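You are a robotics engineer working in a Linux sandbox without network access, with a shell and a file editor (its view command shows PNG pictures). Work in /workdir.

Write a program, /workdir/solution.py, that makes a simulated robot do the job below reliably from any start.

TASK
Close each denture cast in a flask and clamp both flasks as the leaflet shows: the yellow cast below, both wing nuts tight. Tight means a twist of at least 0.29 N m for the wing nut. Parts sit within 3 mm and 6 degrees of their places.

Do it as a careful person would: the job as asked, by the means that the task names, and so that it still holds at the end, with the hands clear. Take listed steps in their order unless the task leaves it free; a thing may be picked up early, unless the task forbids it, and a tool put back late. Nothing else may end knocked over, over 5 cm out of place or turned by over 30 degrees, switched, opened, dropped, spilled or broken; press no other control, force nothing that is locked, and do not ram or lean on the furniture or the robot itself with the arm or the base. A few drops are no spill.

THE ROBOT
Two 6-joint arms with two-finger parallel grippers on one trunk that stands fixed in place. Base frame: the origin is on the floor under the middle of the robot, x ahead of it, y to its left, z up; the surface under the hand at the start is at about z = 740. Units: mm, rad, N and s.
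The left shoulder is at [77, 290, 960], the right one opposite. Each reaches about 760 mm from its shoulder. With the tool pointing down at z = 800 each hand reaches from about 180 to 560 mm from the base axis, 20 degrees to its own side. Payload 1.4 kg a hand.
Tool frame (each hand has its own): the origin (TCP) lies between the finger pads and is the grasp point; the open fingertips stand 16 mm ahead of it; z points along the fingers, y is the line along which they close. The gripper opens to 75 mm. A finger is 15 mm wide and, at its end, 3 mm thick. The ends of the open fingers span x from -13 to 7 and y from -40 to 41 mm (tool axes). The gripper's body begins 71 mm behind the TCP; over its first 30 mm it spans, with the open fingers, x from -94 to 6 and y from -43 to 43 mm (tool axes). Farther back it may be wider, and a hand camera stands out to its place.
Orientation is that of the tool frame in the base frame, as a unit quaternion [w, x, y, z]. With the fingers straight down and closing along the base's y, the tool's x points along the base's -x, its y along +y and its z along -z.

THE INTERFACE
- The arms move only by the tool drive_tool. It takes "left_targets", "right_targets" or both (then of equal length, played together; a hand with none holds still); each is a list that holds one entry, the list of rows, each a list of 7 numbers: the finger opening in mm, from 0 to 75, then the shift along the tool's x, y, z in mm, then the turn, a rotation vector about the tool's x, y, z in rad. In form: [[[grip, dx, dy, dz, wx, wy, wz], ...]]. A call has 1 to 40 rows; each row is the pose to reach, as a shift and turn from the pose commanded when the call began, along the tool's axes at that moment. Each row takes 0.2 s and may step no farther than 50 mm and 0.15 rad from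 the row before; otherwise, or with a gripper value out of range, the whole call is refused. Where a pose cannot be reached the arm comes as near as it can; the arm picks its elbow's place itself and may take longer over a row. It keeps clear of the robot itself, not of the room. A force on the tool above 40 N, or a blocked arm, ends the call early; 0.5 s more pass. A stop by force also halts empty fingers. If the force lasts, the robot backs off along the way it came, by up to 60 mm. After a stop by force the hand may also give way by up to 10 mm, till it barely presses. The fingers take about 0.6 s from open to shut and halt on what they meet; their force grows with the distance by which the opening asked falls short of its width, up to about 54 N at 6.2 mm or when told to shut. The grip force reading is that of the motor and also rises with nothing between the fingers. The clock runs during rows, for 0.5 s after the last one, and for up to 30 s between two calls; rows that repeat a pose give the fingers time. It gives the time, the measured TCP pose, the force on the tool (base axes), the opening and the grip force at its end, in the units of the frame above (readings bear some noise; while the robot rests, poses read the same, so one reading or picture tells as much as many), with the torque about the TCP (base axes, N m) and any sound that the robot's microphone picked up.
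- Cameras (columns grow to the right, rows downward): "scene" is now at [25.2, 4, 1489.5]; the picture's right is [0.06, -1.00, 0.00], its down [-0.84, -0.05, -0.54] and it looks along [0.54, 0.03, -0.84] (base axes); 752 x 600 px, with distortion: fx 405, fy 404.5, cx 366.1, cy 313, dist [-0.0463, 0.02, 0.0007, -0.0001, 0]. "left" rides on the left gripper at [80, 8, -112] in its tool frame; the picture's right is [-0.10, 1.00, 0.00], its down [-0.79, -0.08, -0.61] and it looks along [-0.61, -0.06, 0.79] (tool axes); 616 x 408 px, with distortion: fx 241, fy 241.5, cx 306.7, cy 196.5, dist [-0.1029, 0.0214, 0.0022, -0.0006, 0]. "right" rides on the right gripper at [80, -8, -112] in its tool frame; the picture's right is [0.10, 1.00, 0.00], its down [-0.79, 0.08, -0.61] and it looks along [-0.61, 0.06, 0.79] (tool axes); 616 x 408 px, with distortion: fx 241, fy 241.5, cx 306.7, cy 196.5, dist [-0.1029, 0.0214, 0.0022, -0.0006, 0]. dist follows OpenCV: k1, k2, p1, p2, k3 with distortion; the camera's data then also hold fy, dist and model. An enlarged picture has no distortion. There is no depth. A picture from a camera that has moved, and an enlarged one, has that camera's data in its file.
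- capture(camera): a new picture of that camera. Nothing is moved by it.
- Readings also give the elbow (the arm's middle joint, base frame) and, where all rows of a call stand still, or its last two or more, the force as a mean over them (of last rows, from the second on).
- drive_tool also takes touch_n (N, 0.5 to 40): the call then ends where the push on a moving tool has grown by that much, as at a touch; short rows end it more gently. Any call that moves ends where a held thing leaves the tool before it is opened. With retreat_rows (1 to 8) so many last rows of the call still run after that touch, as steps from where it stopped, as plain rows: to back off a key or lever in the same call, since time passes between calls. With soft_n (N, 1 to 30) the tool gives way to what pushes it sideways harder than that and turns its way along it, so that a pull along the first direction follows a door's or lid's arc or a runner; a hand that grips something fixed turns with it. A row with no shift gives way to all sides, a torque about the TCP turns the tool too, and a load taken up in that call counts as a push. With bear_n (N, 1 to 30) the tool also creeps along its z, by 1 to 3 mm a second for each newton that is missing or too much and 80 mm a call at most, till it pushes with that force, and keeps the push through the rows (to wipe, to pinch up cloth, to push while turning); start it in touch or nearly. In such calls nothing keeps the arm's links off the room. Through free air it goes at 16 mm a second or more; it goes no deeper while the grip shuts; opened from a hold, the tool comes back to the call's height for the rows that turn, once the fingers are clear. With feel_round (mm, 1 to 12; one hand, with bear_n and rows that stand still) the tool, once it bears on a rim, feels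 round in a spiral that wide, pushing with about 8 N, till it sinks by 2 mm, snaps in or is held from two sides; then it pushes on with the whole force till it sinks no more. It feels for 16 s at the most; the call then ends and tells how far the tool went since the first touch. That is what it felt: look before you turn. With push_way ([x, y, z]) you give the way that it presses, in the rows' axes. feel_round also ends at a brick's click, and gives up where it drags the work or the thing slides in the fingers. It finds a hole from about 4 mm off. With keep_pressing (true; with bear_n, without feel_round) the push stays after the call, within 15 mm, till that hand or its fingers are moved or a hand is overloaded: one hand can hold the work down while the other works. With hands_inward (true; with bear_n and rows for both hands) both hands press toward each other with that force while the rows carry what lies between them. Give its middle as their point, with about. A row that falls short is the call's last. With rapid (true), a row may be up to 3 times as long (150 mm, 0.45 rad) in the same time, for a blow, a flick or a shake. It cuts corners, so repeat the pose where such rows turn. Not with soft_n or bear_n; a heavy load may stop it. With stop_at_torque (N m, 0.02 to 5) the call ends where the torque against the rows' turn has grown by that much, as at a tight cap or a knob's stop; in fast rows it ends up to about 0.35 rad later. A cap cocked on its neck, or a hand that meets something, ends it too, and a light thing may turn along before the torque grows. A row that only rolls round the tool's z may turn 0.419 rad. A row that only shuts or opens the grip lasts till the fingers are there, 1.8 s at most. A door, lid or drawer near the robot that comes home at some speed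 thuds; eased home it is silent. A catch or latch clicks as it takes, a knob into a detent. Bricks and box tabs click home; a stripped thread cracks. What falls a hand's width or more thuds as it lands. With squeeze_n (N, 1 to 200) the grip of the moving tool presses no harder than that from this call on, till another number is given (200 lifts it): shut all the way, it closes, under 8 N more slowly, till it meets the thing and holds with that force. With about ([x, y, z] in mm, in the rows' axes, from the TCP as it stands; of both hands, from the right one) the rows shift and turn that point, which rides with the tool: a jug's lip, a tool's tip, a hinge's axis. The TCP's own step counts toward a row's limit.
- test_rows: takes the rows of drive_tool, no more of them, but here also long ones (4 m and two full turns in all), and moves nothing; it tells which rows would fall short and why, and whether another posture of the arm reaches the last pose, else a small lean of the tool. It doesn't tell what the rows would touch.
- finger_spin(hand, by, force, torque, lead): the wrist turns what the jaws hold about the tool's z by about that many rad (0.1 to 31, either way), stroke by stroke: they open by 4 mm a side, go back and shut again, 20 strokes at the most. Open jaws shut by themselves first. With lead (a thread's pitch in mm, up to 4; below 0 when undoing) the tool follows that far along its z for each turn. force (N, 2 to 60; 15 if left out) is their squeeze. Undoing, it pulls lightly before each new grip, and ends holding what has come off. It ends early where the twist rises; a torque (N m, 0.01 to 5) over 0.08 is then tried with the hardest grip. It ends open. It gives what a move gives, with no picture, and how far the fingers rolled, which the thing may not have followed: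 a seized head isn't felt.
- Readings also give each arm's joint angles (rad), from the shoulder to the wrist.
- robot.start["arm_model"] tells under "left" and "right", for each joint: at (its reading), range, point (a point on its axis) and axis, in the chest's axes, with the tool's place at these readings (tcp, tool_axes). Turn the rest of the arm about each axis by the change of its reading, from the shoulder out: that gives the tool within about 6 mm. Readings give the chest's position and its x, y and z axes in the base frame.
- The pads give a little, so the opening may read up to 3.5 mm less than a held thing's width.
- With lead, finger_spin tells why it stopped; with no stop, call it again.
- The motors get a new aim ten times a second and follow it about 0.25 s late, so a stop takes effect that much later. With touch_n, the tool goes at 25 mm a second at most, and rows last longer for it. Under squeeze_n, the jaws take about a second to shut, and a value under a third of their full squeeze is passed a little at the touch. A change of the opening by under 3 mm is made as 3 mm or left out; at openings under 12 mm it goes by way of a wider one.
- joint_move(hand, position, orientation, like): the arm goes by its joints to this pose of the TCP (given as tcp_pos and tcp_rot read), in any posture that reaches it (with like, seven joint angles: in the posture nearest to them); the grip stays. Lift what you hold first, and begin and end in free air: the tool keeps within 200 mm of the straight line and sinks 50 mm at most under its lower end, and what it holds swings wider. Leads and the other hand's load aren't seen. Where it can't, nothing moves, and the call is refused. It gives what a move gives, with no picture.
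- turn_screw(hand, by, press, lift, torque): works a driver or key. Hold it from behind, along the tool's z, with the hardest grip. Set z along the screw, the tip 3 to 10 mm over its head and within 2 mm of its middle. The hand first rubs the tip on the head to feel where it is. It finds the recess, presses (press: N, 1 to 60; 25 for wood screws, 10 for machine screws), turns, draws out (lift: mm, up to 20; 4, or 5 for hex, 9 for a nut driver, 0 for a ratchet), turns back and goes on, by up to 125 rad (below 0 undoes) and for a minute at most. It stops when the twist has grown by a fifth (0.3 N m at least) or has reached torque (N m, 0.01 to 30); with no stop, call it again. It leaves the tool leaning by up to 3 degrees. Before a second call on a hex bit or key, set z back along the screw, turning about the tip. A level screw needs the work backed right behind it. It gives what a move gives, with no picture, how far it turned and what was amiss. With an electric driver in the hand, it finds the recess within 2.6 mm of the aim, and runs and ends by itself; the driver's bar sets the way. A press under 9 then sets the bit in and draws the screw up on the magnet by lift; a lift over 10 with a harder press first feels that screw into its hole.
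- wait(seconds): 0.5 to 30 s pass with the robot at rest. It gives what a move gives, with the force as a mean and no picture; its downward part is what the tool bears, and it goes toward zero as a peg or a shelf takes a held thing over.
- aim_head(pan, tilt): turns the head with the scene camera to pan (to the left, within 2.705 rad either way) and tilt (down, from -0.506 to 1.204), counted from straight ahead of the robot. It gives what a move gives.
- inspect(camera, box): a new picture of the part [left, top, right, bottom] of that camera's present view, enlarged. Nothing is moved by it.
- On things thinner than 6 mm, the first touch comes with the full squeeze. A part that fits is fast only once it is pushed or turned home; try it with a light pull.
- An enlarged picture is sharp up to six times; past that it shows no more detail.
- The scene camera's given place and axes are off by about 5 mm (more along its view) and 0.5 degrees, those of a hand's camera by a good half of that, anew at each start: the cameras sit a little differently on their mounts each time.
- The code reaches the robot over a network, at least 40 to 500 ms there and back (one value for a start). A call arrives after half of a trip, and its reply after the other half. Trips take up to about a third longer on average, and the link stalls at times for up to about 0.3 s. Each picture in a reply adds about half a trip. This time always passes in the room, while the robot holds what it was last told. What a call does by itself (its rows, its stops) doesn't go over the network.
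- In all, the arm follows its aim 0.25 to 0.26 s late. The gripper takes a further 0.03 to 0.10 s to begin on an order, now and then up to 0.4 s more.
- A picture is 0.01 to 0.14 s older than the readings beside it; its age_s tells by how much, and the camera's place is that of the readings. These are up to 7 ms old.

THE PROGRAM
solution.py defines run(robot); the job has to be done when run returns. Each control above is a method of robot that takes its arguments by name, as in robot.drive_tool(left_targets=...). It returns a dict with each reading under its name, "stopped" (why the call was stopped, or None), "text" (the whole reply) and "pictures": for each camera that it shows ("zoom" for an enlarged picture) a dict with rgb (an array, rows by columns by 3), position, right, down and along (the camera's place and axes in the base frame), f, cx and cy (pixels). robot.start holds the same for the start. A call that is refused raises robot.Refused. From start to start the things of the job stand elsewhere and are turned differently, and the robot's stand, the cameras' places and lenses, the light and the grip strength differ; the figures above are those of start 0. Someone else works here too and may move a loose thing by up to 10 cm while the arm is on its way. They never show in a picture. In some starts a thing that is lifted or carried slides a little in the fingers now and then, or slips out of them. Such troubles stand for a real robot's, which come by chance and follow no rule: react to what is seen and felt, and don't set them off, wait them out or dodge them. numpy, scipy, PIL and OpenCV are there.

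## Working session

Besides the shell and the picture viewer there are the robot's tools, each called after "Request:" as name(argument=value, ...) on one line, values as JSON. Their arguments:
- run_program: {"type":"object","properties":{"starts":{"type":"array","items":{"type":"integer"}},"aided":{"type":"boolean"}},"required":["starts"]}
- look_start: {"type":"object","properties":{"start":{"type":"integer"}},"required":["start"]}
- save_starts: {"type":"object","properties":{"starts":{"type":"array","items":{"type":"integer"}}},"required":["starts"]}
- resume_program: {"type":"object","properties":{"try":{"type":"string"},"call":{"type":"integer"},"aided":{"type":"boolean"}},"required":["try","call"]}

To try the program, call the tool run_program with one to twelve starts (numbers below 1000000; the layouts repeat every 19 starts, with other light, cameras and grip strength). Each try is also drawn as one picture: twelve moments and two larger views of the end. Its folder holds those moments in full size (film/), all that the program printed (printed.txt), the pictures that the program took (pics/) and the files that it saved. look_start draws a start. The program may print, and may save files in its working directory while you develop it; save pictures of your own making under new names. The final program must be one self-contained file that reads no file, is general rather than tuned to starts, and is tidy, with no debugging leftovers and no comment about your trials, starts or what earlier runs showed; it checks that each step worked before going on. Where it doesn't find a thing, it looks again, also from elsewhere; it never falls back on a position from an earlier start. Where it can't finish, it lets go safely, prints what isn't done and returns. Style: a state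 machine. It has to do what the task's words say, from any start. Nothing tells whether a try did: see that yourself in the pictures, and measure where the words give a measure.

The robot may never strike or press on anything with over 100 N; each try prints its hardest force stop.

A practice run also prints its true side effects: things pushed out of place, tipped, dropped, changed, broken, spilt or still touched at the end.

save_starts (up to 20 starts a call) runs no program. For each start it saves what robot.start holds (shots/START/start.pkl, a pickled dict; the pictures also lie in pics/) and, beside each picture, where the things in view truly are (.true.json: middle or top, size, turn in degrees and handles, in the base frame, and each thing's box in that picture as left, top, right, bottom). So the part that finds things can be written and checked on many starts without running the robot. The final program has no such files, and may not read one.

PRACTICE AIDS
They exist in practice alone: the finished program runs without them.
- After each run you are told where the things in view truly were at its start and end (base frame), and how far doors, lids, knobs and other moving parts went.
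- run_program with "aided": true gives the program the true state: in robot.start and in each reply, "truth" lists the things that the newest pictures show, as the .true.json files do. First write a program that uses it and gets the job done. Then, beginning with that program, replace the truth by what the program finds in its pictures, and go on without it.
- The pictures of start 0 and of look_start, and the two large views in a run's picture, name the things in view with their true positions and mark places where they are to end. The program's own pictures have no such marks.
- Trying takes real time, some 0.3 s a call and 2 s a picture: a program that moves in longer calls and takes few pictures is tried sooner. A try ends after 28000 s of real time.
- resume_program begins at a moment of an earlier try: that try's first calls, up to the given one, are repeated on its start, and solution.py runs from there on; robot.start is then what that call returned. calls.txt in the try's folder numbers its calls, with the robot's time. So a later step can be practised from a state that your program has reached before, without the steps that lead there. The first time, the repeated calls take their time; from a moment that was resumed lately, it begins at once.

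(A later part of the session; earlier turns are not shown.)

```bash
cd /workdir/dev; cat job.py
```

```text
from act import *
# ---------------------------------------------------------------- the job

MOST_STATES, MOST_TROUBLES = 400, 30


class Job:
    """The state machine: each state does its work and returns the next state, or None at the end."""

    def __init__(self, robot):
        self.hands = Hands(robot)
        self.bench, self.eyes, self.arms = self.hands.bench, self.hands.eyes, self.hands.arms
        self.move, self.drag, self.screws = None, None, []
        self.troubles, self.pulls, self.attempts, self.surveys = 0, 0, 0, 0

    def run(self):
        state = self.begin
        state = resumed(self) or state  #DBG
        for count in itertools.count():
            if checkpoint(self, state): return  #DBG
            try:
                state = state()
            except Exception as trouble:
                print(f'{state.__name__}: {trouble}')
                log('TROUBLE', repr(trouble)); blame(trouble)  #DBG
                self.troubles += 1
                state = None if state == self.finish else self.finish if state == self.give_up else self.recover
            if not state:
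                return self.report()
            if (self.troubles > MOST_TROUBLES or count > MOST_STATES) and state != self.finish:
                state = self.give_up

    def begin(self):
        for arm in self.arms:
            self.eyes.calibrate(arm)
        self.hands.drive.follow({arm: swing(arm, arm.q, PARKED[arm.side]) for arm in self.arms})
        return self.survey

    def survey(self):
        self.hands.park(*self.arms)
        for turn in (0, -0.3, 0.3):
            self.eyes.survey(turn)
            if not self.bench.missing():
                break
        self.surveys += 1
        return self.choose

    def choose(self):
        bench = self.bench
        if not bench.clamp:
            return self.look_again('the clamp is not to be found')
        if self.slack():
            return self.wind
        if len(bench.clamp.riders) == len(STEPS):
            return self.finish
        log('clamp', bench.clamp.T[:2, 3], math.degrees(yaw_of(bench.clamp.T)), 'reach', post_reach(bench.clamp.T))  #DBG
        kind, self.attempts = STEPS[len(bench.clamp.riders)][0], 0
        far = not bench.clamp.riders and self.pulls < 3 and post_reach(bench.clamp.T) > 398 + 8 * self.pulls
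        self.drag = far and plan_drag(bench, self.arms)
        self.move = self.drag and clearing_move(bench, self.arms, self.drag)
        if self.drag and not self.move:
            return self.pull
        self.move = self.move or next_move(bench, self.arms)
        m = self.move  #DBG
        log('MOVE', m and (m.part.kind, m.arm.name, round(m.cost, 1), 'p', round(math.degrees(m.grasp.pitch)), m.part.T[:2, 3].round(), m.to_seat or m.goal[:2, 3].round()))  #DBG
        if self.move:
            return self.take
        rakes = (plan_rake(bench, self.arms, part) for part in bench.loose if part.kind == kind and part.T[2, 3] < TABLE + 10)
        self.move = next(filter(None, rakes), None)
        log('RAKE', self.move and (self.move.way, self.move.pitch, self.move.length))  #DBG
        return self.rake if self.move else self.look_again(f'no {kind} is within reach')

    def look_again(self, reason):
        print(reason)
        return self.survey if self.surveys < 3 else self.give_up

    def rake(self):
        self.hands.rake(self.move)
        self.surveys = 0
        return self.survey

    def pull(self):
        self.hands.pull(self.drag)
        self.pulls, self.surveys = self.pulls + 1, 0
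        return self.survey

    def take(self):
        self.surveys = 0
        self.hands.take(self.move)
        return self.put_on if self.move.to_seat else self.set_down

    def set_down(self):
        self.hands.set_down(self.move)
        return self.survey if self.bench.missing() else self.choose

    def put_on(self):
        self.hands.put_on(self.move)
        return self.thread if self.move.part.kind == 'nut' else self.leave

    def leave(self):
        self.hands.leave(self.move)
        return self.check

    def check(self):
        self.hands.check(self.move)
        return self.choose

    def thread(self):
        self.screws.insert(0, self.hands.start_thread(self.move))
        return self.wind

    def wanted_twist(self):
        return TIGHT if len(self.screws) == len(POSTS) else SNUG

    def slack(self):
        return [screw for screw in self.screws if screw.twist < self.wanted_twist()]

    def wind(self):
        """One stroke.  The nut that was tightened last may have eased the other, so that is tried once more."""
        screw = self.slack()[0]
        self.hands.wind(screw, self.wanted_twist())
        if screw in self.slack():
            return self.wind
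        if screw is not self.screws[0]:
            self.screws[0].twist = NEARLY_TIGHT
        self.hands.rise(screw.arm, 32)
        return self.choose

    def recover(self):
        hands, move = self.hands, self.move
        for arm in self.arms:
            if not arm.held:
                hands.free(arm)
            elif arm.opening < max(move.grasp.width - 12, 1.5):
                print(f'the {arm.held.kind} has slipped out of the hand')
                part = hands.let_go(arm, move.grasp.opening)
                if move.to_seat and norm(part.T[:2, 3] - move.goal[:2, 3]) < 30:
                    self.bench.loose.append(part)
                    hands.rise(arm, 20)
                    return self.check
            else:
                self.attempts += 1
                if move.to_seat:
                    hands.lift_off(move)
                return self.put_on if move.to_seat and self.attempts < 3 else self.put_aside
        return self.survey

    def put_aside(self):
        move, bench = self.move, self.bench
        move.part.botched.append(move.grasp)
        for self.move in relay(bench, move.part, [move], [], bench.cloud(), around(bench.clamp, 45)):
            return self.set_down
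        raise Trouble(f'no free place for the {move.part.kind}')

    def give_up(self):
        for arm in self.arms:
            if arm.held:
                if self.move.to_seat:
                    self.hands.lift_off(self.move)
                self.put_aside()()
        return self.finish

    def finish(self):
        for arm in self.arms:
            if arm.held:
                self.hands.lower_away(arm)
            self.hands.free(arm)
        self.hands.park(*self.arms)

    def report(self):
        left = [f'the {kind} is not on' for kind, _, _ in STEPS[len(self.bench.stack[1:]):]]
        left += ['a wing nut is not tight' for screw in self.screws if screw.twist < NEARLY_TIGHT or screw.height() > 3]
        print('Not done: ' + '; '.join(left) if left else 'Both flasks are clamped and both wing nuts are tight.')


def run(robot):
    robot = Proxy(robot)  #DBG
    if config().get('resume'):  #DBG
        job = Job.__new__(Job); job.eyes = Eyes.__new__(Eyes); job.eyes.robot = robot  #DBG
        return job.run()  #DBG
    Job(robot).run()


class Proxy:  #DBG
    def __init__(s, r): s.r = r; s.start = r.start; s.Refused = r.Refused; s.config = config()  #DBG
    def __getattr__(s, n):  #DBG
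        def call(**k):  #DBG
            overtime()  #DBG
            r = getattr(s.r, n)(**k); DBG['calls'] = DBG.get('calls', 0) + 1  #DBG
            t = r.get('truth'); DBG['time'] = r.get('time', DBG.get('time'))  #DBG
            if t is not None: DBG['truth'] = t['things'] if isinstance(t, dict) else t  #DBG
            if r.get('stopped'): log('STOPPED', r['text'][:400])  #DBG
            return r  #DBG
        return call  #DBG
def blame(t):  #DBG
    import traceback  #DBG
    if not isinstance(t, (Trouble, Stopped)): log('BUG', traceback.format_exc())  #DBG
def overtime():  #DBG
    import time  #DBG
    if time.time() - DBG.setdefault('t0', time.time()) > config().get('cap', 3000): log('OVERTIME'); raise SystemExit('overtime')  #DBG
def config():  #DBG
    return DBG.setdefault('config', CONFIG)  #DBG
def pickler():  #DBG
    import pickle  #DBG
    class P(pickle.Pickler):  #DBG
        def persistent_id(s, o):  #DBG
            if isinstance(o, Proxy): return ('robot', 0)  #DBG
            if isinstance(o, type) and globals().get(o.__name__) is o and o.__module__ == Job.__module__: return ('class', o.__name__)  #DBG
            if isinstance(o, Shape): return ('shape', [k for k in SHAPES if SHAPES[k] is o][0])  #DBG
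    return P  #DBG
def checkpoint(job, state):  #DBG
    log('STATE', state.__name__, 'robot time', DBG.get('time'))  #DBG
    with open(f'ck{DBG.get("calls", 0)}_{state.__name__}.pkl', 'wb') as f:  #DBG
        free = job.bench.free  #DBG
        job.bench.free = free if free is None else np.minimum(free, 255).astype(np.uint8)  #DBG
        for lens in job.eyes.lenses.values(): lens['rgb'] = np.zeros(lens['rgb'].shape[:2] + (0,))  #DBG
        pickler()(f).dump((job.__dict__, state.__name__, DBG.get('calls', 0)))  #DBG
    return config().get('until') and config()['until'](job, state.__name__)  #DBG
def resumed(job):  #DBG
    import pickle  #DBG
    if not config().get('resume'): return None  #DBG
    robot = job.eyes.robot  #DBG
    class U(pickle.Unpickler):  #DBG
        def persistent_load(s, p): return robot if p[0] == 'robot' else globals()[p[1]] if p[0] == 'class' else SHAPES[p[1]]  #DBG
    d, name, DBG['calls'] = U(open(config()['resume'], 'rb')).load()  #DBG
    job.__dict__.update(d); job.troubles = 0; Body.botched = []; [job.__dict__.setdefault(k, v) for k, v in dict(screws=[], attempts=0, surveys=0, turned=0.0).items()]; config().get('fix', lambda j: 0)(job)  #DBG
    return getattr(job, config().get('state', name))  #DBG
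```

```bash
cd /workdir/dev; cat act.py
```

```text
from plan import *
# ---------------------------------------------------------------- what the hands do

SQUEEZE = {'yellow cast': 25, 'blue cast': 25, 'spring': 25}
# Twists beyond the wrist's friction, N m; the job asks for 0.29.
SNUG, NEARLY_TIGHT, TIGHT = 0.12, 0.42, 0.5
NUT_OPENING, NUT_GRIP_HEIGHT, THREAD_PITCH, YOKE_TOP = 62.0, 21.0, 1.5, 183.3
SHAKES = np.array([(3, 0, 0, 0, -0.02, 0), (-3, 0, 0, 0, 0.02, 0), (0, 3, 0, 0.02, 0, 0.01), (0, -3, 0, -0.02, 0, -0.01), [0] * 6])


def weighing(*spread):
    return np.sqrt(information(spread))


class Screw:
    """A nut on its post, the arm that turns it, and the twist that it last resisted with."""

    def __init__(self, arm, nut):
        self.arm, self.nut = arm, nut
        self.heading, self.twist, self.idle = heading_from(arm, arm.tool()), 0.0, []

    def grip(self, heading):
        """The tool's pose on the nut at a heading."""
        if self.arm.held:
            return self.nut.T @ pose(rot_z(heading - self.heading)) @ inv(self.arm.hold)
        return self.nut.T @ pose(rot_z(heading - self.wings()) @ DOWN, NUT_GRIP_HEIGHT * UP)

    def wings(self):
        out = self.arm.outward(self.nut.T[:3, 3])
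        return yaw_of(self.nut.T) - math.atan2(out[1], out[0])

    def start_over(self):
        """Sets the heading to the earliest one of a stroke that is in line with the wings."""
        self.heading = HALF_STROKE - (HALF_STROKE - self.wings()) % math.pi

    def advance(self, heading):
        angle = heading - self.heading
        self.nut.move(self.nut.T @ pose(rot_z(angle), (0, 0, THREAD_PITCH * angle / (2 * math.pi))))
        self.heading = heading

    def height(self):
        return self.nut.T[2, 3] - TABLE - YOKE_TOP

    def step(self, twist):
        """How far to turn before feeling the twist again."""
        if self.twist > 0.08:
            return rad(np.clip(50 * (twist - self.twist), 8, 20))
        return rad(100 if self.height() > 1.5 else 50)


class Hands:
    """The arms' skills.  Each raises Trouble if its check fails."""

    def __init__(self, robot):
        self.bench, self.drive = Bench(), Drive(robot)
        self.eyes, self.arms = Eyes(robot, self.bench), self.drive.arms

    def other(self, arm):
        return self.arms[arm is self.arms[0]]

    def travel(self, arm, goal, short=0.0):
        """Goes round what is in the way to a posture or tool pose, or stops that far short of it."""
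        goal = arm.nearest(goal) if goal.ndim == 2 else goal
        if leeway(goal) < -0.03:
            raise Trouble('a pose is out of reach')
        other = self.other(arm)
        cloud = np.vstack([self.bench.cloud(), hand_points(other, other.tool(), other.opening)])
        doubt = math.sqrt(np.trace(arm.camera(goal)[1][:3, :3]))
        stops = [arm.q, *way_to(arm, goal, cloud, 15 + doubt)]
        end = arm.tool(goal)[:3, 3]
        while short and len(stops) > 1 and norm(arm.tool(stops[-1])[:3, 3] - end) < short:
            step = stops[-2] - stops[-1]
            stops[-1:] = [stops[-1] + 0.03 * unit(step)] if norm(step) > 0.03 else []
        legs = [swing(arm, a, b) for a, b in zip(stops, stops[1:])]
        if legs:
            self.drive.follow({arm: np.vstack([np.vstack([leg, leg[-1]]) for leg in legs])[:-1]})

    def park(self, *arms):
        for arm in arms:
            if norm(arm.q - PARKED[arm.side]) > 0.2:
                self.travel(arm, PARKED[arm.side])

    def slide(self, arm, T, stride=12.0, free=True):
        self.drive.follow({arm: straight(arm, T, stride)}, free)

    def rise(self, arm, height):
        self.slide(arm, shift(z=height) @ arm.tool(), free=False)

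    def settle(self, arm, T, weights, tries=3):
        for _ in range(tries):
            tool = arm.tool()
            step = correction(arm.q, arm.motion(tool[:3, 3]), gap(T, tool), weights)
            if not step.any():
                break
            self.drive.follow({arm: (arm.q + step)[None]})

    def let_go(self, arm, opening):
        """Opens the hand without strain in the arm; returns what it held."""
        part, arm.held, arm.load_sag = arm.held, None, np.zeros(6)
        part.move(arm.tool() @ arm.hold)
        self.drive.relax([arm])
        self.drive.grip([arm], min(opening, 75.0))
        return part

    def approach(self, arm, part, grasp):
        """Brings the open fingers round a part."""
        eyes = self.eyes
        clearance = part.cloud[:, 2].max() + 9 - apply(part.T @ grasp.T, (0, 0, 16))[2]
        self.slide(arm, shift(z=clearance) @ part.T @ grasp.T)
        if not eyes.look_at(arm, [part], around_hand(arm, part)):
            eyes.look_around(arm, part)
            raise Trouble(f'the {part.kind} is not where it was')
        self.settle(arm, shift(z=clearance) @ part.T @ grasp.T, weighing(1.5, 1.5, 5, 3, 3, 2))
        self.slide(arm, part.T @ grasp.T, 8)
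        self.settle(arm, part.T @ grasp.T, weighing(1.2, 1.2, 1.2, 3, 3, 2), 3)
        miss = gap(inv(part.T @ grasp.T) @ arm.tool(), np.eye(4))
        log('at grasp', deg(miss))  #DBG
        if norm(miss[:3]) > 6:
            part.botched.append(grasp)
            self.rise(arm, 45)
            raise Trouble(f'the fingers did not get round the {part.kind}')
        return miss

    def take(self, move):
        arm, part, grasp = move.arm, move.part, move.grasp
        self.park(self.other(arm))
        arm.grip, planned = grasp.opening, part.T
        cloud = self.bench.cloud()
        above = [arm.joints(shift(z=z) @ part.T @ grasp.T) for z in (75, 60, 45)]
        self.travel(arm, next((q for q in above if leeway(q) > 0.02 and travel_room(arm, q, cloud) > 12),
                              shift(z=45) @ part.T @ grasp.T))
        self.eyes.look_around(arm, part)
        if part not in self.bench.loose or norm(gap(part.T, planned) * (1, 1, 1, 60, 60, 60)) > 12:
            raise Trouble(f'the {part.kind} has been moved')
        miss = self.approach(arm, part, grasp)
        self.drive.grip([arm], 0.0, SQUEEZE.get(part.kind, 200))
        log('gripped', part.kind, arm.opening, 'of', grasp.width, 'force', DBG['reply'][arm.name + '_finger_force'])  #DBG
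        self.bench.loose.remove(part)
        arm.held, arm.hold = part, inv(grasp.closed @ nudged(np.eye(4), miss * (1, 0, 1, 0, 1, 0)))
        low = arm.tool()
        if -5 < arm.opening - grasp.width < 4:
            self.rise(arm, 28)
            if self.eyes.feel_out(arm, self.eyes.enlarged(arm.name, self.eyes.hand(arm), around_hand(arm, part))):
                return
            self.slide(arm, low, free=False)
        part.botched.append(grasp)
        self.put_back(arm, grasp.opening)
        raise Trouble(f'the {part.kind} is not well in the hand')

    def put_back(self, arm, opening):
        """Lets go of a part that stands on something, and looks where it is."""
        part = self.let_go(arm, opening)
        if part.T[2, 3] < TABLE + 10:
            part.move(levelled(part.T))
        self.bench.loose.append(part)
        self.rise(arm, 45)
        self.eyes.look_around(arm, part)

    def set_down(self, move):
        arm = move.arm
        self.travel(arm, shift(z=28) @ move.goal @ inv(arm.hold))
        self.eyes.look_around(arm)
        self.settle(arm, shift(z=28) @ move.goal @ inv(arm.hold), weighing(3, 3, 8, 2, 2, 4), 2)
        self.slide(arm, shift(z=-4) @ move.goal @ inv(arm.hold), 8, free=False)
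        self.put_back(arm, move.grasp.opening)

    def sight(self, arm, target):
        """Finds the held part's pose against the clamp and what is on it."""
        part, eyes = arm.held, self.eyes
        corners = part.shape.hull.corners
        points = np.vstack([apply(arm.tool() @ arm.hold, corners), apply(target, block(-35, 35, -35, 35, -25, 0)),
                            apply(shift(z=-20) @ target, corners)])
        view = eyes.enlarged(arm.name, eyes.hand(arm), points)
        found = eyes.locate(arm, view, self.bench.stack)
        shot('at', view, self.bench.bodies + view.camera.riders)  #DBG
        if not (eyes.feel_out(arm, view) and (part.kind in ('plate', 'yoke') and eyes.overlook(arm) or found)):
            raise Trouble(f'the {part.kind} or its seat does not show')
        return arm.tool() @ arm.hold

    def miss_of(self, part, T, target):
        """The step from a part's pose to the nearest pose that is as good as the target."""
        miss = gap(target, T)
        if part.kind in ('spring', 'nut'):
            miss = gap(target @ pose(rot_z(yaw_of(T) - yaw_of(target))), T)
        return miss

    def line_up(self, arm, entry, hover):
        """Steers the held part to where lowering the upper arm alone takes it to the entry."""
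        part = arm.held
        tolerance = 0.8 if part.kind in ('bottom', 'yellow cast', 'blue cast') else 0.5
        weights = weighing(tolerance, tolerance, 2.5, *[2.5 if part.kind == 'spring' else 1.3] * 2,
                           60 * tolerance / part.shape.radius)
        for _ in range(8):
            T = self.sight(arm, entry)
            J = arm.motion(T[:3, 3])
            arc = J[:, 1] / J[2, 1]
            along_arc = np.eye(6) - np.outer(arc * (1, 1, 0, 1, 1, 1), np.eye(6)[2])
            miss = self.miss_of(part, T, entry) + hover * arc
            step = correction(arm.q, J, miss, weights @ along_arc)
            log('line up', deg(along_arc @ miss), 'step', step * 1000)  #DBG
            if not step.any():
                break
            self.drive.follow({arm: (arm.q + step)[None]})

    def lower(self, arm, entry, seat):
        """Lowers the held part into its entry by the upper arm alone, and leans on it."""
        T = arm.tool() @ arm.hold
        per_mm = -np.eye(6)[1] / arm.motion(T[:3, 3])[2, 1]
        inside, depth = T[2, 3] - entry[2, 3] + 1.5, min(entry[2, 3] - seat[2, 3], 7)
        path = arm.q + np.outer((inside / 2, inside, inside + depth), per_mm)
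        aims = np.where(per_mm != 0, arm.aims(path), arm.aim)
        pressed = aims[-1] + arm.strain(-2 * UP, T[:3, 3])
        self.drive.send({arm: [aims[0], aims[1], aims[1], aims[2], pressed, pressed]})

    def sink(self, arm, seat):
        """Takes the held part down the posts in short steps, and shakes it where it sticks."""
        sticking = 0
        while sticking < 3:
            T = arm.tool() @ arm.hold
            height = T[2, 3] - seat[2, 3]
            if height < 2.5:
                return
            depth = min(height + 1, 6 if sticking else 18)
            shakes = np.repeat(SHAKES, 2, 0) if sticking else np.zeros((0, 6))
            poses = [levelled(T, T[2, 3] - share * depth) for share in eased(depth, 7)]
            poses += [nudged(poses[-1], shake) for shake in shakes] + poses[-1:]
            path = reached(arm, [T @ inv(arm.hold) for T in poses])
            aims = arm.aims(path) + arm.strain(-2 * UP, T[:3, 3])
            self.drive.send({arm: [*aims[:-1], aims[-2]]})
            sunk = T[2, 3] - (arm.tool() @ arm.hold)[2, 3]
            log('sink', float(height), float(sunk), deg(gap(arm.tool() @ arm.hold, seat)), arm.force)  #DBG
            sticking = sticking + 1 if sunk < depth / 2 else 0

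    def put_on(self, move):
        """Seats the held part on the clamp."""
        arm, part, seat = move.arm, move.part, move.goal
        entry = shift(z=STEPS[len(self.bench.clamp.riders)][2]) @ seat
        self.travel(arm, shift(z=13) @ entry @ inv(arm.hold), 90)
        self.eyes.look_around(arm)
        self.travel(arm, shift(z=13) @ entry @ inv(arm.hold))
        for _ in range(4):
            self.line_up(arm, entry, 6)
            self.lower(arm, entry, seat)
            if entry[2, 3] > seat[2, 3] + 8:
                self.sink(arm, seat)
            log('lowered', deg(self.miss_of(part, arm.tool() @ arm.hold, seat)), arm.force)  #DBG
            miss = self.miss_of(part, self.sight(arm, seat), seat)
            log('seen   ', deg(miss), truth_near(part.middle))  #DBG
            if near_seat(part, miss * (1, 1, 1, 0.7, 0.7, 1)):
                return
            self.lift_off(move)
        raise Trouble(f'the {part.kind} does not go on')

    def leave(self, move):
        """Lets go of the part on the clamp."""
        self.bench.loose.append(self.let_go(move.arm, move.grasp.width + RELEASE + 2))
        self.rise(move.arm, max(25, STEPS[len(self.bench.clamp.riders)][2] - 15))

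    def check(self, move):
        """Looks whether a part that was let go over the clamp sits as it should; if not, it stays loose."""
        arm, part, seat, bench = move.arm, move.part, move.goal, self.bench
        for guess in (part.T, seat, part.T):
            part.move(guess)
            points = np.vstack([part.cloud, part.cloud - 25 * UP, part.T[:3, 3] + block(-40, 40, -40, 40, 0, 0)])
            view = self.eyes.look_at(arm, bench.stack, points)
            if view and self.eyes.judge(view, part):
                break
            self.rise(arm, 12)
        else:
            bench.loose.remove(part)
            raise Trouble(f'the {part.kind} does not show on the clamp')
        miss = self.miss_of(part, part.T, seat)
        log('SITS', part.kind, deg(miss), part.T[:3, 3], truth_near(part.middle))  #DBG
        if not near_seat(part, miss) or part.kind == 'nut':
            raise Trouble(f'the {part.kind} sits badly')
        part.move(levelled(part.T, seat[2, 3]))
        bench.loose.remove(part)
        bench.clamp.riders.append(part)

    def lift_off(self, move):
        """Raises the held part over what guides it, if it is on the clamp."""
        arm = move.arm
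        offset = (arm.tool() @ arm.hold)[:3, 3] - move.goal[:3, 3]
        height = STEPS[len(self.bench.clamp.riders)][2] + 9 - offset[2]
        if norm(offset[:2]) < 30 and height > 0:
            self.rise(arm, height)

    def lower_away(self, arm):
        """Lowers what a hand still holds till it stands on something, and lets go."""
        path = straight(arm, shift(z=TABLE - 3 - (arm.tool() @ arm.hold)[2, 3]) @ arm.tool())
        try:
            self.drive.follow({arm: path}, False, touch_n=10)
        except Stopped:
            pass
        self.let_go(arm, arm.opening + 16)

    def free(self, arm):
        """Opens a hand that carries nothing, and raises it if it is at work."""
        if arm.opening > arm.grip + 2 or arm.grip == 0:
            self.drive.relax([arm])
            self.drive.grip([arm], min(arm.opening + 16, 75.0))
        if travel_room(arm, arm.q, self.bench.cloud()) < 12:
            self.rise(arm, 30)

    def roll(self, screw, start, end, stride):
        """The path on which the hand turns about a nut."""
        return reached(screw.arm, [screw.grip(start + share * (end - start)) for share in eased(abs(end - start), stride)])

    def turn(self, screw, end, push=0.0):
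        """Turns the gripped nut on to a heading; returns the twist that is read there."""
        arm, nut = screw.arm, screw.nut
        rapid = not push and screw.heading - end > rad(60)
        path = self.roll(screw, screw.heading, end, 0.3 if rapid else 0.11)
        aims = arm.aims(path) + [arm.strain(-push * UP, nut.T[:3, 3], q) for q in path]
        try:
            self.drive.send({arm: [*aims, aims[-1], aims[-1]]}, rapid=rapid, stop_at_torque=0.9)
        except Stopped:
            end, screw.twist = heading_from(arm, arm.tool()), NEARLY_TIGHT
            raise
        finally:
            screw.advance(end)
        log('turn', round(math.degrees(end)), (arm.q - path[-1]) * 1000, arm.force, arm.torque * 100, arm.opening)  #DBG
        return arm.torque[2]

    def start_thread(self, move):
        """Gives the nut on the post's tip its first half turn, and tries it with a light pull."""
        arm, nut = move.arm, move.part
        nut.move(flat(*move.goal[:2, 3], yaw_of(nut.T), nut.T[2, 3]))
        screw = Screw(arm, nut)
        first = screw.heading
        for end in np.linspace(first, -HALF_STROKE, 4)[1:]:
            screw.idle.append(self.turn(screw, end, 5))
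            if screw.idle[-1] > 0.4:
                self.turn(screw, first + 0.1)
                raise Trouble('the nut is cocked on its post')
        self.drive.relax([arm])
        low = arm.tool()[2, 3]
        self.rise(arm, 8)
        log('pull', arm.tool()[2, 3] - low, arm.force)  #DBG
        if arm.tool()[2, 3] > low + 2.5:
            raise Trouble('the thread has not taken')
        threaded = nut.T
        self.let_go(arm, NUT_OPENING).move(threaded)
        self.bench.clamp.riders.append(nut)
        return screw

    def see_nut(self, screw):
        """Finds how a nut on its post stands and how far it has come down."""
        arm, nut = screw.arm, screw.nut
        points = np.vstack([around_hand(arm, nut), apply(nut.T, block(-35, 35, -35, 35, -25, 0))])
        view = self.eyes.look_at(arm, [body for body in self.bench.stack if body is not nut], points)
        expected = nut.T
        for turn in np.radians([0, 30, -30, 60, -60, 90]) if view else []:
            nut.move(expected @ pose(rot_z(turn)))
            if self.eyes.judge(view, nut, (1, 2), np.array([0.8, 0.8, 0.8, 0.5, 0.5, 7]), 0.45):
                break
        else:
            nut.move(expected)
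            raise Trouble('the nut does not show on its post')
        nut.move(levelled(nut.T, nut.T[2, 3]))
        log('nut', nut.T[:3, 3], math.degrees(yaw_of(nut.T)), truth_near(nut.middle))  #DBG

    def regrip(self, screw):
        """Takes a nut on its post between the wings, as early in the stroke as they allow."""
        arm = screw.arm
        arm.grip = NUT_OPENING
        if norm(arm.tool()[:3, 3] - screw.grip(0)[:3, 3]) > 10:
            self.park(self.other(arm))
            screw.start_over()
            self.travel(arm, shift(z=32) @ screw.grip(screw.heading))
            self.eyes.look_around(arm)
            self.see_nut(screw)
            screw.start_over()
            self.settle(arm, shift(z=32) @ screw.grip(screw.heading), weighing(2, 2, 8, 4, 4, 6), 2)
            self.slide(arm, screw.grip(screw.heading), 8)
        for _ in range(4):
            screw.start_over()
            heading = heading_from(arm, arm.tool())
            if abs(heading - screw.heading) > rad(6):
                self.drive.follow({arm: self.roll(screw, heading, screw.heading, 0.3)}, False, rapid=True)
            self.see_nut(screw)
            if abs(wrap(screw.wings() - heading_from(arm, arm.tool()), math.pi)) < rad(9):
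                break
        screw.heading = heading_from(arm, arm.tool())
        self.settle(arm, screw.grip(screw.heading), weighing(1.8, 1.8, 1.5, 3, 3, 5), 5)
        self.drive.grip([arm], 0.0)
        log('regrip', arm.opening, deg(gap(arm.tool(), screw.grip(screw.heading))))  #DBG
        if not 15 < arm.opening < 23:
            raise Trouble('the fingers did not close on the nut')

    def wind(self, screw, twist):
        """Turns a nut on its post for one stroke, or till it resists with this twist."""
        self.regrip(screw)
        first = screw.heading  #DBG
        while screw.heading > -HALF_STROKE and screw.twist < twist:
            reading = self.turn(screw, max(screw.heading - screw.step(twist), -HALF_STROKE))
            screw.twist = max(reading - np.median(screw.idle), screw.twist - 0.15)
            if screw.height() > 3:
                screw.idle.append(reading)
        self.drive.relax([screw.arm])
        self.drive.grip([screw.arm], NUT_OPENING)
        log('wound', round(math.degrees(first - screw.heading)), 'twist', float(screw.twist), 'height', float(screw.height()))  #DBG

    def rake(self, rake):
        """Draws a part nearer."""
        arm, part = rake.arm, rake.part
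        self.park(self.other(arm))
        arm.grip, planned = rake.opening, part.T
        self.travel(arm, shift(z=45) @ rake.start())
        self.eyes.look_around(arm, part)
        if part not in self.bench.loose or norm(gap(part.T, planned) * (1, 1, 1, 60, 60, 60)) > 20:
            raise Trouble(f'the {part.kind} has been moved')
        self.slide(arm, shift(z=20) @ rake.start())
        self.settle(arm, shift(z=20) @ rake.start(), weighing(3, 3, 5, 4, 4, 4))
        self.slide(arm, rake.start(), 8)
        self.settle(arm, rake.start(), weighing(3, 3, 1.5, 4, 4, 4))
        self.slide(arm, shift(*-(rake.length + 8) * rake.way) @ rake.start(), free=False)
        self.slide(arm, shift(*10 * rake.way + 45 * UP) @ arm.tool(), free=False)
        part.move(shift(*-rake.length * rake.way) @ part.T)

    def pull(self, drag):
        """Pulls the clamp to where the hands reach its top."""
        clamp, drive = self.bench.clamp, self.drive
        for arm in self.arms:
            arm.grip = 50.0
            self.travel(arm, drag.grips(clamp.T)[arm] @ shift(z=-62))
            if not self.eyes.look_around(arm, clamp):
                raise Trouble('the clamp is not where it was')
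        grips = drag.grips(clamp.T)
        try:
            drive.follow({arm: straight(arm, grips[arm]) for arm in self.arms})
            for arm in self.arms:
                self.settle(arm, grips[arm], weighing(3, 3, 4, 4, 4, 4))
            drive.grip(self.arms, 0.0)
            log('posts', [arm.opening for arm in self.arms])  #DBG
            if not all(5 < arm.opening < 13 for arm in self.arms):
                raise Trouble('the hands did not get hold of the posts')
            self.haul(drag)
        finally:
            drive.relax(self.arms)
            drive.grip(self.arms, 50.0)
            drive.follow({arm: straight(arm, arm.tool() @ shift(z=-58), 20) for arm in self.arms}, False)

    def haul(self, drag):
        """Moves the gripped clamp to its goal, aiming beyond it by what the arms fall short."""
        clamp = self.bench.clamp
        start, aim = clamp.T, drag.goal
        for _ in range(3):
            step = gap(aim, start)
            poses = [nudged(start, share * step) for share in eased(norm(step[:3]) + 70 * abs(step[5]), 10)]
            try:
                self.drive.follow({arm: reached(arm, [drag.grips(T)[arm] for T in poses]) for arm in self.arms}, False)
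            finally:
                low, high = (apply(arm.tool(), (0, 0, -POST_GRIP_DEPTH)) for arm in sorted(self.arms, key=drag.posts.get))
                clamp.move(flat(*(low + high)[:2] / 2, math.atan2(*(high - low)[1::-1])))
            miss = gap(drag.goal, clamp.T)
            log('dragged', deg(miss), [arm.force for arm in self.arms])  #DBG
            if norm(miss[:2]) < 6 and abs(miss[5]) < rad(5):
                break
            start, aim = aim, nudged(aim, miss)


def near_seat(part, miss):
    if part.kind == 'spring':
        return norm(miss[:2]) < 5 and abs(miss[2]) < 7
    return norm(miss[:2]) < 2.6 and abs(miss[2]) < 2.6 and norm(miss[3:]) < rad(4)


def around_hand(arm, part):
    """Points that frame a part and the fingertips."""
    return np.vstack([part.cloud[::5], apply(arm.tool(), block(-22, 22, -25, 25, 5, 25))])
```

```bash
cd /workdir/dev; cat plan.py
```

```text
from eyes import *
# ---------------------------------------------------------------- planning

PARKED = {side: np.array([1.15 * side, -0.1, 1.75, 1.2, 0.0, 0.0]) for side in (1, -1)}
RELEASE = 6.0
HALF_STROKE = rad(100)


class Trouble(Exception):
    """A step did not work out."""


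def stepping_stones(arm, q):
    """Postures above and behind a posture."""
    T = arm.tool(q)
    out = arm.outward(T[:3, 3])
    for (back, up), way in itertools.product(((0, 35), (0, 80), (60, 25), (120, 25), (90, 90), (0, 150), (60, 220)),
                                             (out, np.array([1.0, 0, 0]))):
        tipped = (nudged(T, np.r_[up * UP - back * way, pitch * np.cross(out, UP)]) for pitch in (0, 0.2, 0.45, 0.8))
        stone = next((stone for stone in map(arm.joints, tipped) if leeway(stone) > 0.02), None)
        if stone is not None and (back or way is out):
            yield stone


def way_to(arm, goal, cloud, margin=18.0):
    """Postures to go through to a goal, clear of the cloud; what is carried stays low."""
    chance = np.random.default_rng(0)
    between = arm.q + chance.uniform(0, 1, (80, 1)) * (goal - arm.q)
    between += chance.normal((0, -0.25, 0, 0.2, 0, 0), (0.25, 0.25, 0.3, 0.25, 0.1, 0.4), (80, 6))
    nodes = np.array([arm.q, goal, *stepping_stones(arm, arm.q), *stepping_stones(arm, goal),
                      *[q for q in between if leeway(q) > 0.02]])
    ends = [(arm.tool(q)[:3, 3], travel_room(arm, q, cloud)) for q in nodes[:2]]

    def clear(q):
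        place = arm.tool(q)[:3, 3]
        needs = [min(room - 2.5 + 0.12 * norm(place - end), max(room - 3, 9) + 0.2 * max(norm(place - end) - 80, 0))
                 for end, room in ends]
        return travel_room(arm, q, cloud) > min(margin, *needs)

    nodes = nodes[[k < 2 or clear(q) for k, q in enumerate(nodes)]]
    places = np.array([arm.tool(q)[:3, 3] for q in nodes])
    lengths = norm(places[:, None] - places, axis=2) + 120 * norm(nodes[:, None] - nodes, axis=2)
    heights = np.maximum(places[:, 2] - TABLE, 0) / 200 * bool(arm.held)
    costs, checked = 150 + lengths * (1 + heights + heights[:, None]), set()
    for _ in range(400):
        route, before = [1], dijkstra(costs, indices=0, return_predecessors=True)[1]
        if before[1] < 0:
            break
        while route[0]:
            route.insert(0, before[route[0]])
        for a, b in zip(route, route[1:]):
            samples = chance.permutation(np.linspace(nodes[a], nodes[b], 3 + int(lengths[a, b] / 14))[1:-1])
            if (a, b) not in checked and not all(map(clear, samples)):
                costs[a, b] = costs[b, a] = np.inf
                break
            checked.add((a, b))
        else:
            return nodes[route[1:]]
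    if margin > 5:
        return way_to(arm, goal, cloud, margin / 2)
    raise Trouble('no clear way for the arm')


def awkwardness(arm, T, opening, cloud, rise=45.0):
    """How badly a tool pose suits an arm that comes from above; infinite if not at all."""
    poses, postures = [T, shift(z=rise) @ T], []
    for T in poses:
        postures.append(arm.joints(T))
        if leeway(postures[-1]) < 0.02:
            return np.inf
    near, room = cloud[abs(cloud - T[:3, 3]).max(1) < 330], 99.0
    for T, q in zip(poses, postures):
        room = min(room, finger_room(T, opening, near) + 5, hand_room(arm.side, T, opening, near), link_room(arm.side, q, near))
        if room < 6:
            return np.inf
    roll, lean, cramp = abs(postures[0][5]), abs(postures[0][4]), max(0.12 - min(map(leeway, postures)), 0)
    return 0.15 * roll + 0.5 * lean + max(16 - room, 0) / 5 + 8 * cramp + 1.5 * stretch(postures[0])


def heading_from(arm, T):
    """How far a downward tool is turned from pointing its camera at the shoulder."""
    out = arm.outward(T[:3, 3])
    return wrap(yaw_of(T @ pose(DOWN)) - math.atan2(out[1], out[0]))


class Move:
    """A part, the arm and grasp to take it with, and where it goes: to its seat, or elsewhere on the table."""

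    def __init__(self, cost, part, arm, grasp, goal=None, to_seat=False):
        self.cost, self.part, self.arm, self.grasp, self.goal, self.to_seat = cost, part, arm, grasp, goal, to_seat


def by_cost(moves):
    return sorted((move for move in moves if move.cost < np.inf), key=lambda move: move.cost)


def pickups(arms, part, cloud):
    def failures(grasp):
        return sum(norm(gap(grasp.T, other.T) * (1, 1, 1, 40, 40, 40)) < 18 for other in part.botched)

    return by_cost(Move(grasp.cost + failures(grasp) + awkwardness(arm, part.T @ grasp.T, grasp.opening, cloud), part, arm, grasp)
                   for arm in arms for grasp in GRASPS[part.kind])


def seats(bench):
    """The poses at which the next part may go on."""
    placed = bench.clamp.riders
    kind, height, _ = STEPS[len(placed)]
    if kind in ('spring', 'nut'):
        posts = [bench.clamp.T @ shift(x, 0, height) for x in POSTS]
        return [post @ pose(rot_z(yaw)) for post in posts for yaw in np.arange(0, 2 * math.pi, rad(15 if kind == 'nut' else 45))
                if not any(other.kind == kind and norm(other.T[:2, 3] - post[:2, 3]) < 30 for other in placed)]
    below = bench.clamp if kind in ('bottom', 'plate', 'yoke') else [part for part in placed if part.kind != kind
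                                                                     and not part.kind.endswith('cast')][-1]
    return [levelled(below.T, TABLE + height) @ pose(rot_z(yaw)) for yaw in np.arange(0, 6, PERIOD.get(kind, 7))]


def seating(bench, move, cloud):
    """The move carried on to the best of the seats."""
    kind, _, entry = STEPS[len(bench.clamp.riders)]
    arm, grasp = move.arm, move.grasp
    goals = [goal for goal in seats(bench) if kind != 'nut' or rad(70) < heading_from(arm, goal @ grasp.T) < HALF_STROKE]
    costs = [(awkwardness(arm, goal @ grasp.T, grasp.width + RELEASE, cloud, entry + 15), goal) for goal in goals]
    cost, goal = min(costs, key=lambda item: item[0], default=(np.inf, None))
    return Move(move.cost + 1.5 * cost, move.part, arm, grasp, goal, True)


def resting_places(bench, part, cloud, keep_clear, liking):
    """Free poses on the table, in the order of their spots' liking."""
    shape = part.shape
    spots = GRID[::12, ::12][bench.free[::12, ::12] > 35]
    taken = cKDTree(np.vstack([cloud[cloud[:, 2] < TABLE + 100], keep_clear])[:, :2])
    spots = spots[taken.query(spots)[0] > shape.high[1] + 22]
    rim = thinned(shape.cloud * (1, 1, 0), 8)
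    for spot in spots[np.argsort(liking(spots))][:90]:
        poses = [flat(*spot, yaw_of(part.T) + turn) for turn in np.arange(0, 2 * math.pi, rad(30))]
        yield [T for T in poses if taken.query(apply(T, rim)[:, :2])[0].min() > 22
               and bench.free[cell_of(apply(T, rim))].min() > 12]


def relay(bench, part, starts, ends, cloud, keep_clear):
    """A move to a place on the table from which one of the ends, if any are given, can take the part on."""
    def liking(spots):
        handy = np.min([abs(norm(spots - (60, 300 * move.arm.side), axis=1) - 380) for move in ends or starts], 0)
        return norm(spots - part.T[:2, 3], axis=1) + 3 * np.maximum(handy - 60, 0)

    def cost_at(T, moves):
        within_reach = (move for move in moves if leeway(move.arm.joints(T @ move.grasp.closed)) > 0.05)
        return next(((move.cost + cost, move) for move in itertools.islice(within_reach, 5)
                     for cost in [awkwardness(move.arm, T @ move.grasp.closed, move.grasp.opening, cloud)] if cost < 2),
                    (np.inf, None))

    found = []
    for rank, poses in enumerate(resting_places(bench, part, cloud, keep_clear, liking)):
        for T in poses:
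            onward = cost_at(T, ends)[0] if ends else 0
            cost, start = cost_at(T, starts) if onward < np.inf else (np.inf, None)
            if start:
                found.append(Move(2 + cost + onward + 0.03 * rank, part, start.arm, start.grasp, T))
        if len(found) > 12:
            break
    return by_cost(found)[:1]


def around(body, margin):
    """Points that keep other parts at a distance from a body."""
    a = np.linspace(0, 2 * math.pi, 8, endpoint=False)
    return thinned((thinned(body.cloud * (1, 1, 0), 12)[:, None] + margin * level(np.c_[np.cos(a), np.sin(a)], 0)).reshape(-1, 3), 8)


def next_move(bench, arms):
    """The best way to bring the leaflet's next part to its seat, or nearer to it."""
    kind = STEPS[len(bench.clamp.riders)][0]
    parts = [part for part in bench.loose if part.kind == kind]
    starts = {part: pickups(arms, part, bench.cloud(part)) for part in parts}
    direct = []
    for part in parts:
        cloud = bench.cloud(part)
        for start in [start for start in starts[part] if start.grasp.fit_to_place][:40]:
            if start.cost < min([move.cost for move in direct], default=np.inf):
                direct.append(seating(bench, start, cloud))
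    direct = by_cost(direct)[:1]
    if direct and direct[0].cost < 3.5:
        return direct[0]
    cloud, keep_clear = bench.cloud(*parts), around(bench.clamp, 45)
    grasps = [grasp for grasp in GRASPS[kind] if grasp.fit_to_place][:4 if kind == 'spring' else 80]
    ends = by_cost(seating(bench, Move(grasp.cost, None, arm, grasp), cloud) for arm in arms for grasp in grasps)
    ends = [end for end in ends if end.cost < ends[0].cost + 1.5]
    for onward in (ends, []):
        moves = by_cost(direct + [move for part in parts if starts[part]
                                  for move in relay(bench, part, starts[part], onward, bench.cloud(part), keep_clear)])
        if moves:
            return moves[0]
    return None


# ---------------------------------------------------------------- bringing the clamp within reach

POST_GRIP_HEIGHT, POST_GRIP_DEPTH, POST_GRIP_PITCH = 100.0, 10.0, rad(68)


def post_reach(T):
    """How far the farther of a clamp's posts is from the shoulder on its side."""
    posts = sorted(apply(T, [(x, 0, 0) for x in POSTS])[:, :2], key=lambda post: -post[1])
    return max(norm(post - (60, 300 * side)) for post, side in zip(posts, (1, -1)))


def post_grip(arm, post):
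    out = arm.outward(post)
    return pose(rot_z(math.atan2(out[1], out[0])) @ rot_y(-POST_GRIP_PITCH) @ DOWN, post) @ shift(z=POST_GRIP_DEPTH)


class Drag:
    """Both hands pull the clamp by its posts to a goal."""

    def __init__(self, bench, arms, goal):
        self.arms, self.goal, start = arms, goal, bench.clamp.T
        self.posts = dict(zip(arms, sorted(POSTS, key=lambda x: -apply(goal, (x, 0, 0))[1])))
        step = gap(goal, start)
        self.poses = [nudged(start, share * step) for share in np.linspace(0, 1, 3 + int(norm(step[:3]) / 25 + 4 * abs(step[5])))]
        self.lane = np.vstack([around(Body('clamp', T), 6) for T in self.poses])
        lane = cKDTree(self.lane[:, :2])
        self.blockers = [part for part in bench.loose
                         if lane.query(part.cloud[:, :2])[0].min() < 14 or self.room(part.cloud) < 10]
        self.cost = len(self.blockers) + abs(step[5]) + norm(step[:3]) / 200 + max(post_reach(goal) - 375, 0) / 10

    def grips(self, T):
        return {arm: post_grip(arm, apply(T, (x, 0, POST_GRIP_HEIGHT))) for arm, x in self.posts.items()}

    def room(self, cloud):
        return min(hand_room(arm.side, grip @ shift(z=-back), 50, cloud) for T in self.poses[::2] + self.poses[-1:]
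                   for arm, grip in self.grips(T).items() for back in (0, 30))

    def possible(self):
        """Whether the arms reach all the way, clear of each other and of the other's post."""
        for T in self.poses:
            grips = self.grips(T)
            for arm, other in (self.arms, self.arms[::-1]):
                post = apply(T, [(self.posts[other], 0, z) for z in range(0, 200, 5)])
                cloud = np.vstack([post, hand_points(other, grips[other], 50), SHOULDER_PLATE])
                if leeway(arm.joints(grips[arm])) < 0.02 or hand_room(arm.side, grips[arm], 50, cloud) < 12:
                    return False
        return True


def plan_drag(bench, arms):
    drags = []
    for yaw, y in itertools.product((-math.pi / 2, math.pi / 2), (0, -20, 20)):
        goals = [flat(x, y, yaw) for x in range(345, 420, 5) if bench.free[cell_of((x, y))] > 50]
        if goals and abs(wrap(yaw - yaw_of(bench.clamp.T))) < rad(130):
            drags.append(Drag(bench, arms, goals[0]))
    return next((drag for drag in by_cost(drags) if drag.possible()), None)


def clearing_move(bench, arms, drag):
    """The best move that takes a part out of the clamp's lane."""
    keep_clear = np.vstack([drag.lane, around(Body('clamp', drag.goal), 45)]
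                           + [hand_points(arm, grip, 50) for T in drag.poses for arm, grip in drag.grips(T).items()])
    keep_clear = keep_clear[keep_clear[:, 2] < TABLE + 55]
    for part in sorted(drag.blockers, key=lambda part: part.T[0, 3]):
        cloud = bench.cloud(part)
        starts = pickups(arms, part, cloud)
        for move in relay(bench, part, starts, [], cloud, keep_clear) if starts else []:
            return move
    return None


class Rake:
    """Fingertips set down behind a part that lies too far to be taken draw it nearer."""

    def __init__(self, arm, part, way, pitch, length):
        self.arm, self.part, self.way, self.pitch, self.length = arm, part, way, pitch, length
        self.opening = 60.0 if part.shape.radius > 70 else 25.0

    def start(self):
        """The tool's pose behind the part."""
        middle = self.part.middle
        beyond = ((self.part.cloud - middle) @ self.way).max() + 8 + 9 * math.tan(self.pitch)
        spot = (middle + beyond * self.way) * (1, 1, 0) + (TABLE + 3) * UP
        return Grasp(spot, math.atan2(self.way[1], self.way[0]), self.pitch, 0, 0).T

    def cost(self, cloud):
        lane = np.linspace(0, self.length + 20, 4)[:, None] * self.way
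        swept = cKDTree(np.vstack([self.part.cloud[:, :2] - step[:2] for step in lane]))
        if swept.query(cloud[cloud[:, 2] < TABLE + 30, :2])[0].min(initial=99) < 15:
            return np.inf
        return self.length / 100 + self.pitch + max(awkwardness(self.arm, shift(*-step) @ self.start(), self.opening, cloud)
                                                    for step in lane)


def plan_rake(bench, arms, part):
    cloud, rakes = bench.cloud(part), []
    for arm in arms:
        out = arm.outward(part.middle)
        ways = [rot_z(turn) @ out for turn in (0, -0.35, 0.35)]
        if part.shape.radius > 70:
            ways.append(part.T[:3, 1] * np.sign(part.T[:3, 1] @ out))
        for way in ways:
            surplus = norm(part.middle[:2] - (60, 300 * arm.side)) - 450
            for pitch, length in itertools.product(np.radians([30, 38, 45, 52]), (surplus, surplus / 2)):
                if way @ out > 0.7 and 20 < length < 300:
                    rake = Rake(arm, part, way, pitch, length)
                    askew = abs(way @ part.T[:3, 0]) * (part.shape.radius > 70)
                    rakes.append((rake.cost(cloud) + 3 * askew + 4 * (length < surplus), rake))
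    cost, rake = min(rakes, key=lambda item: item[0], default=(np.inf, None))
    return rake if cost < np.inf else None
```

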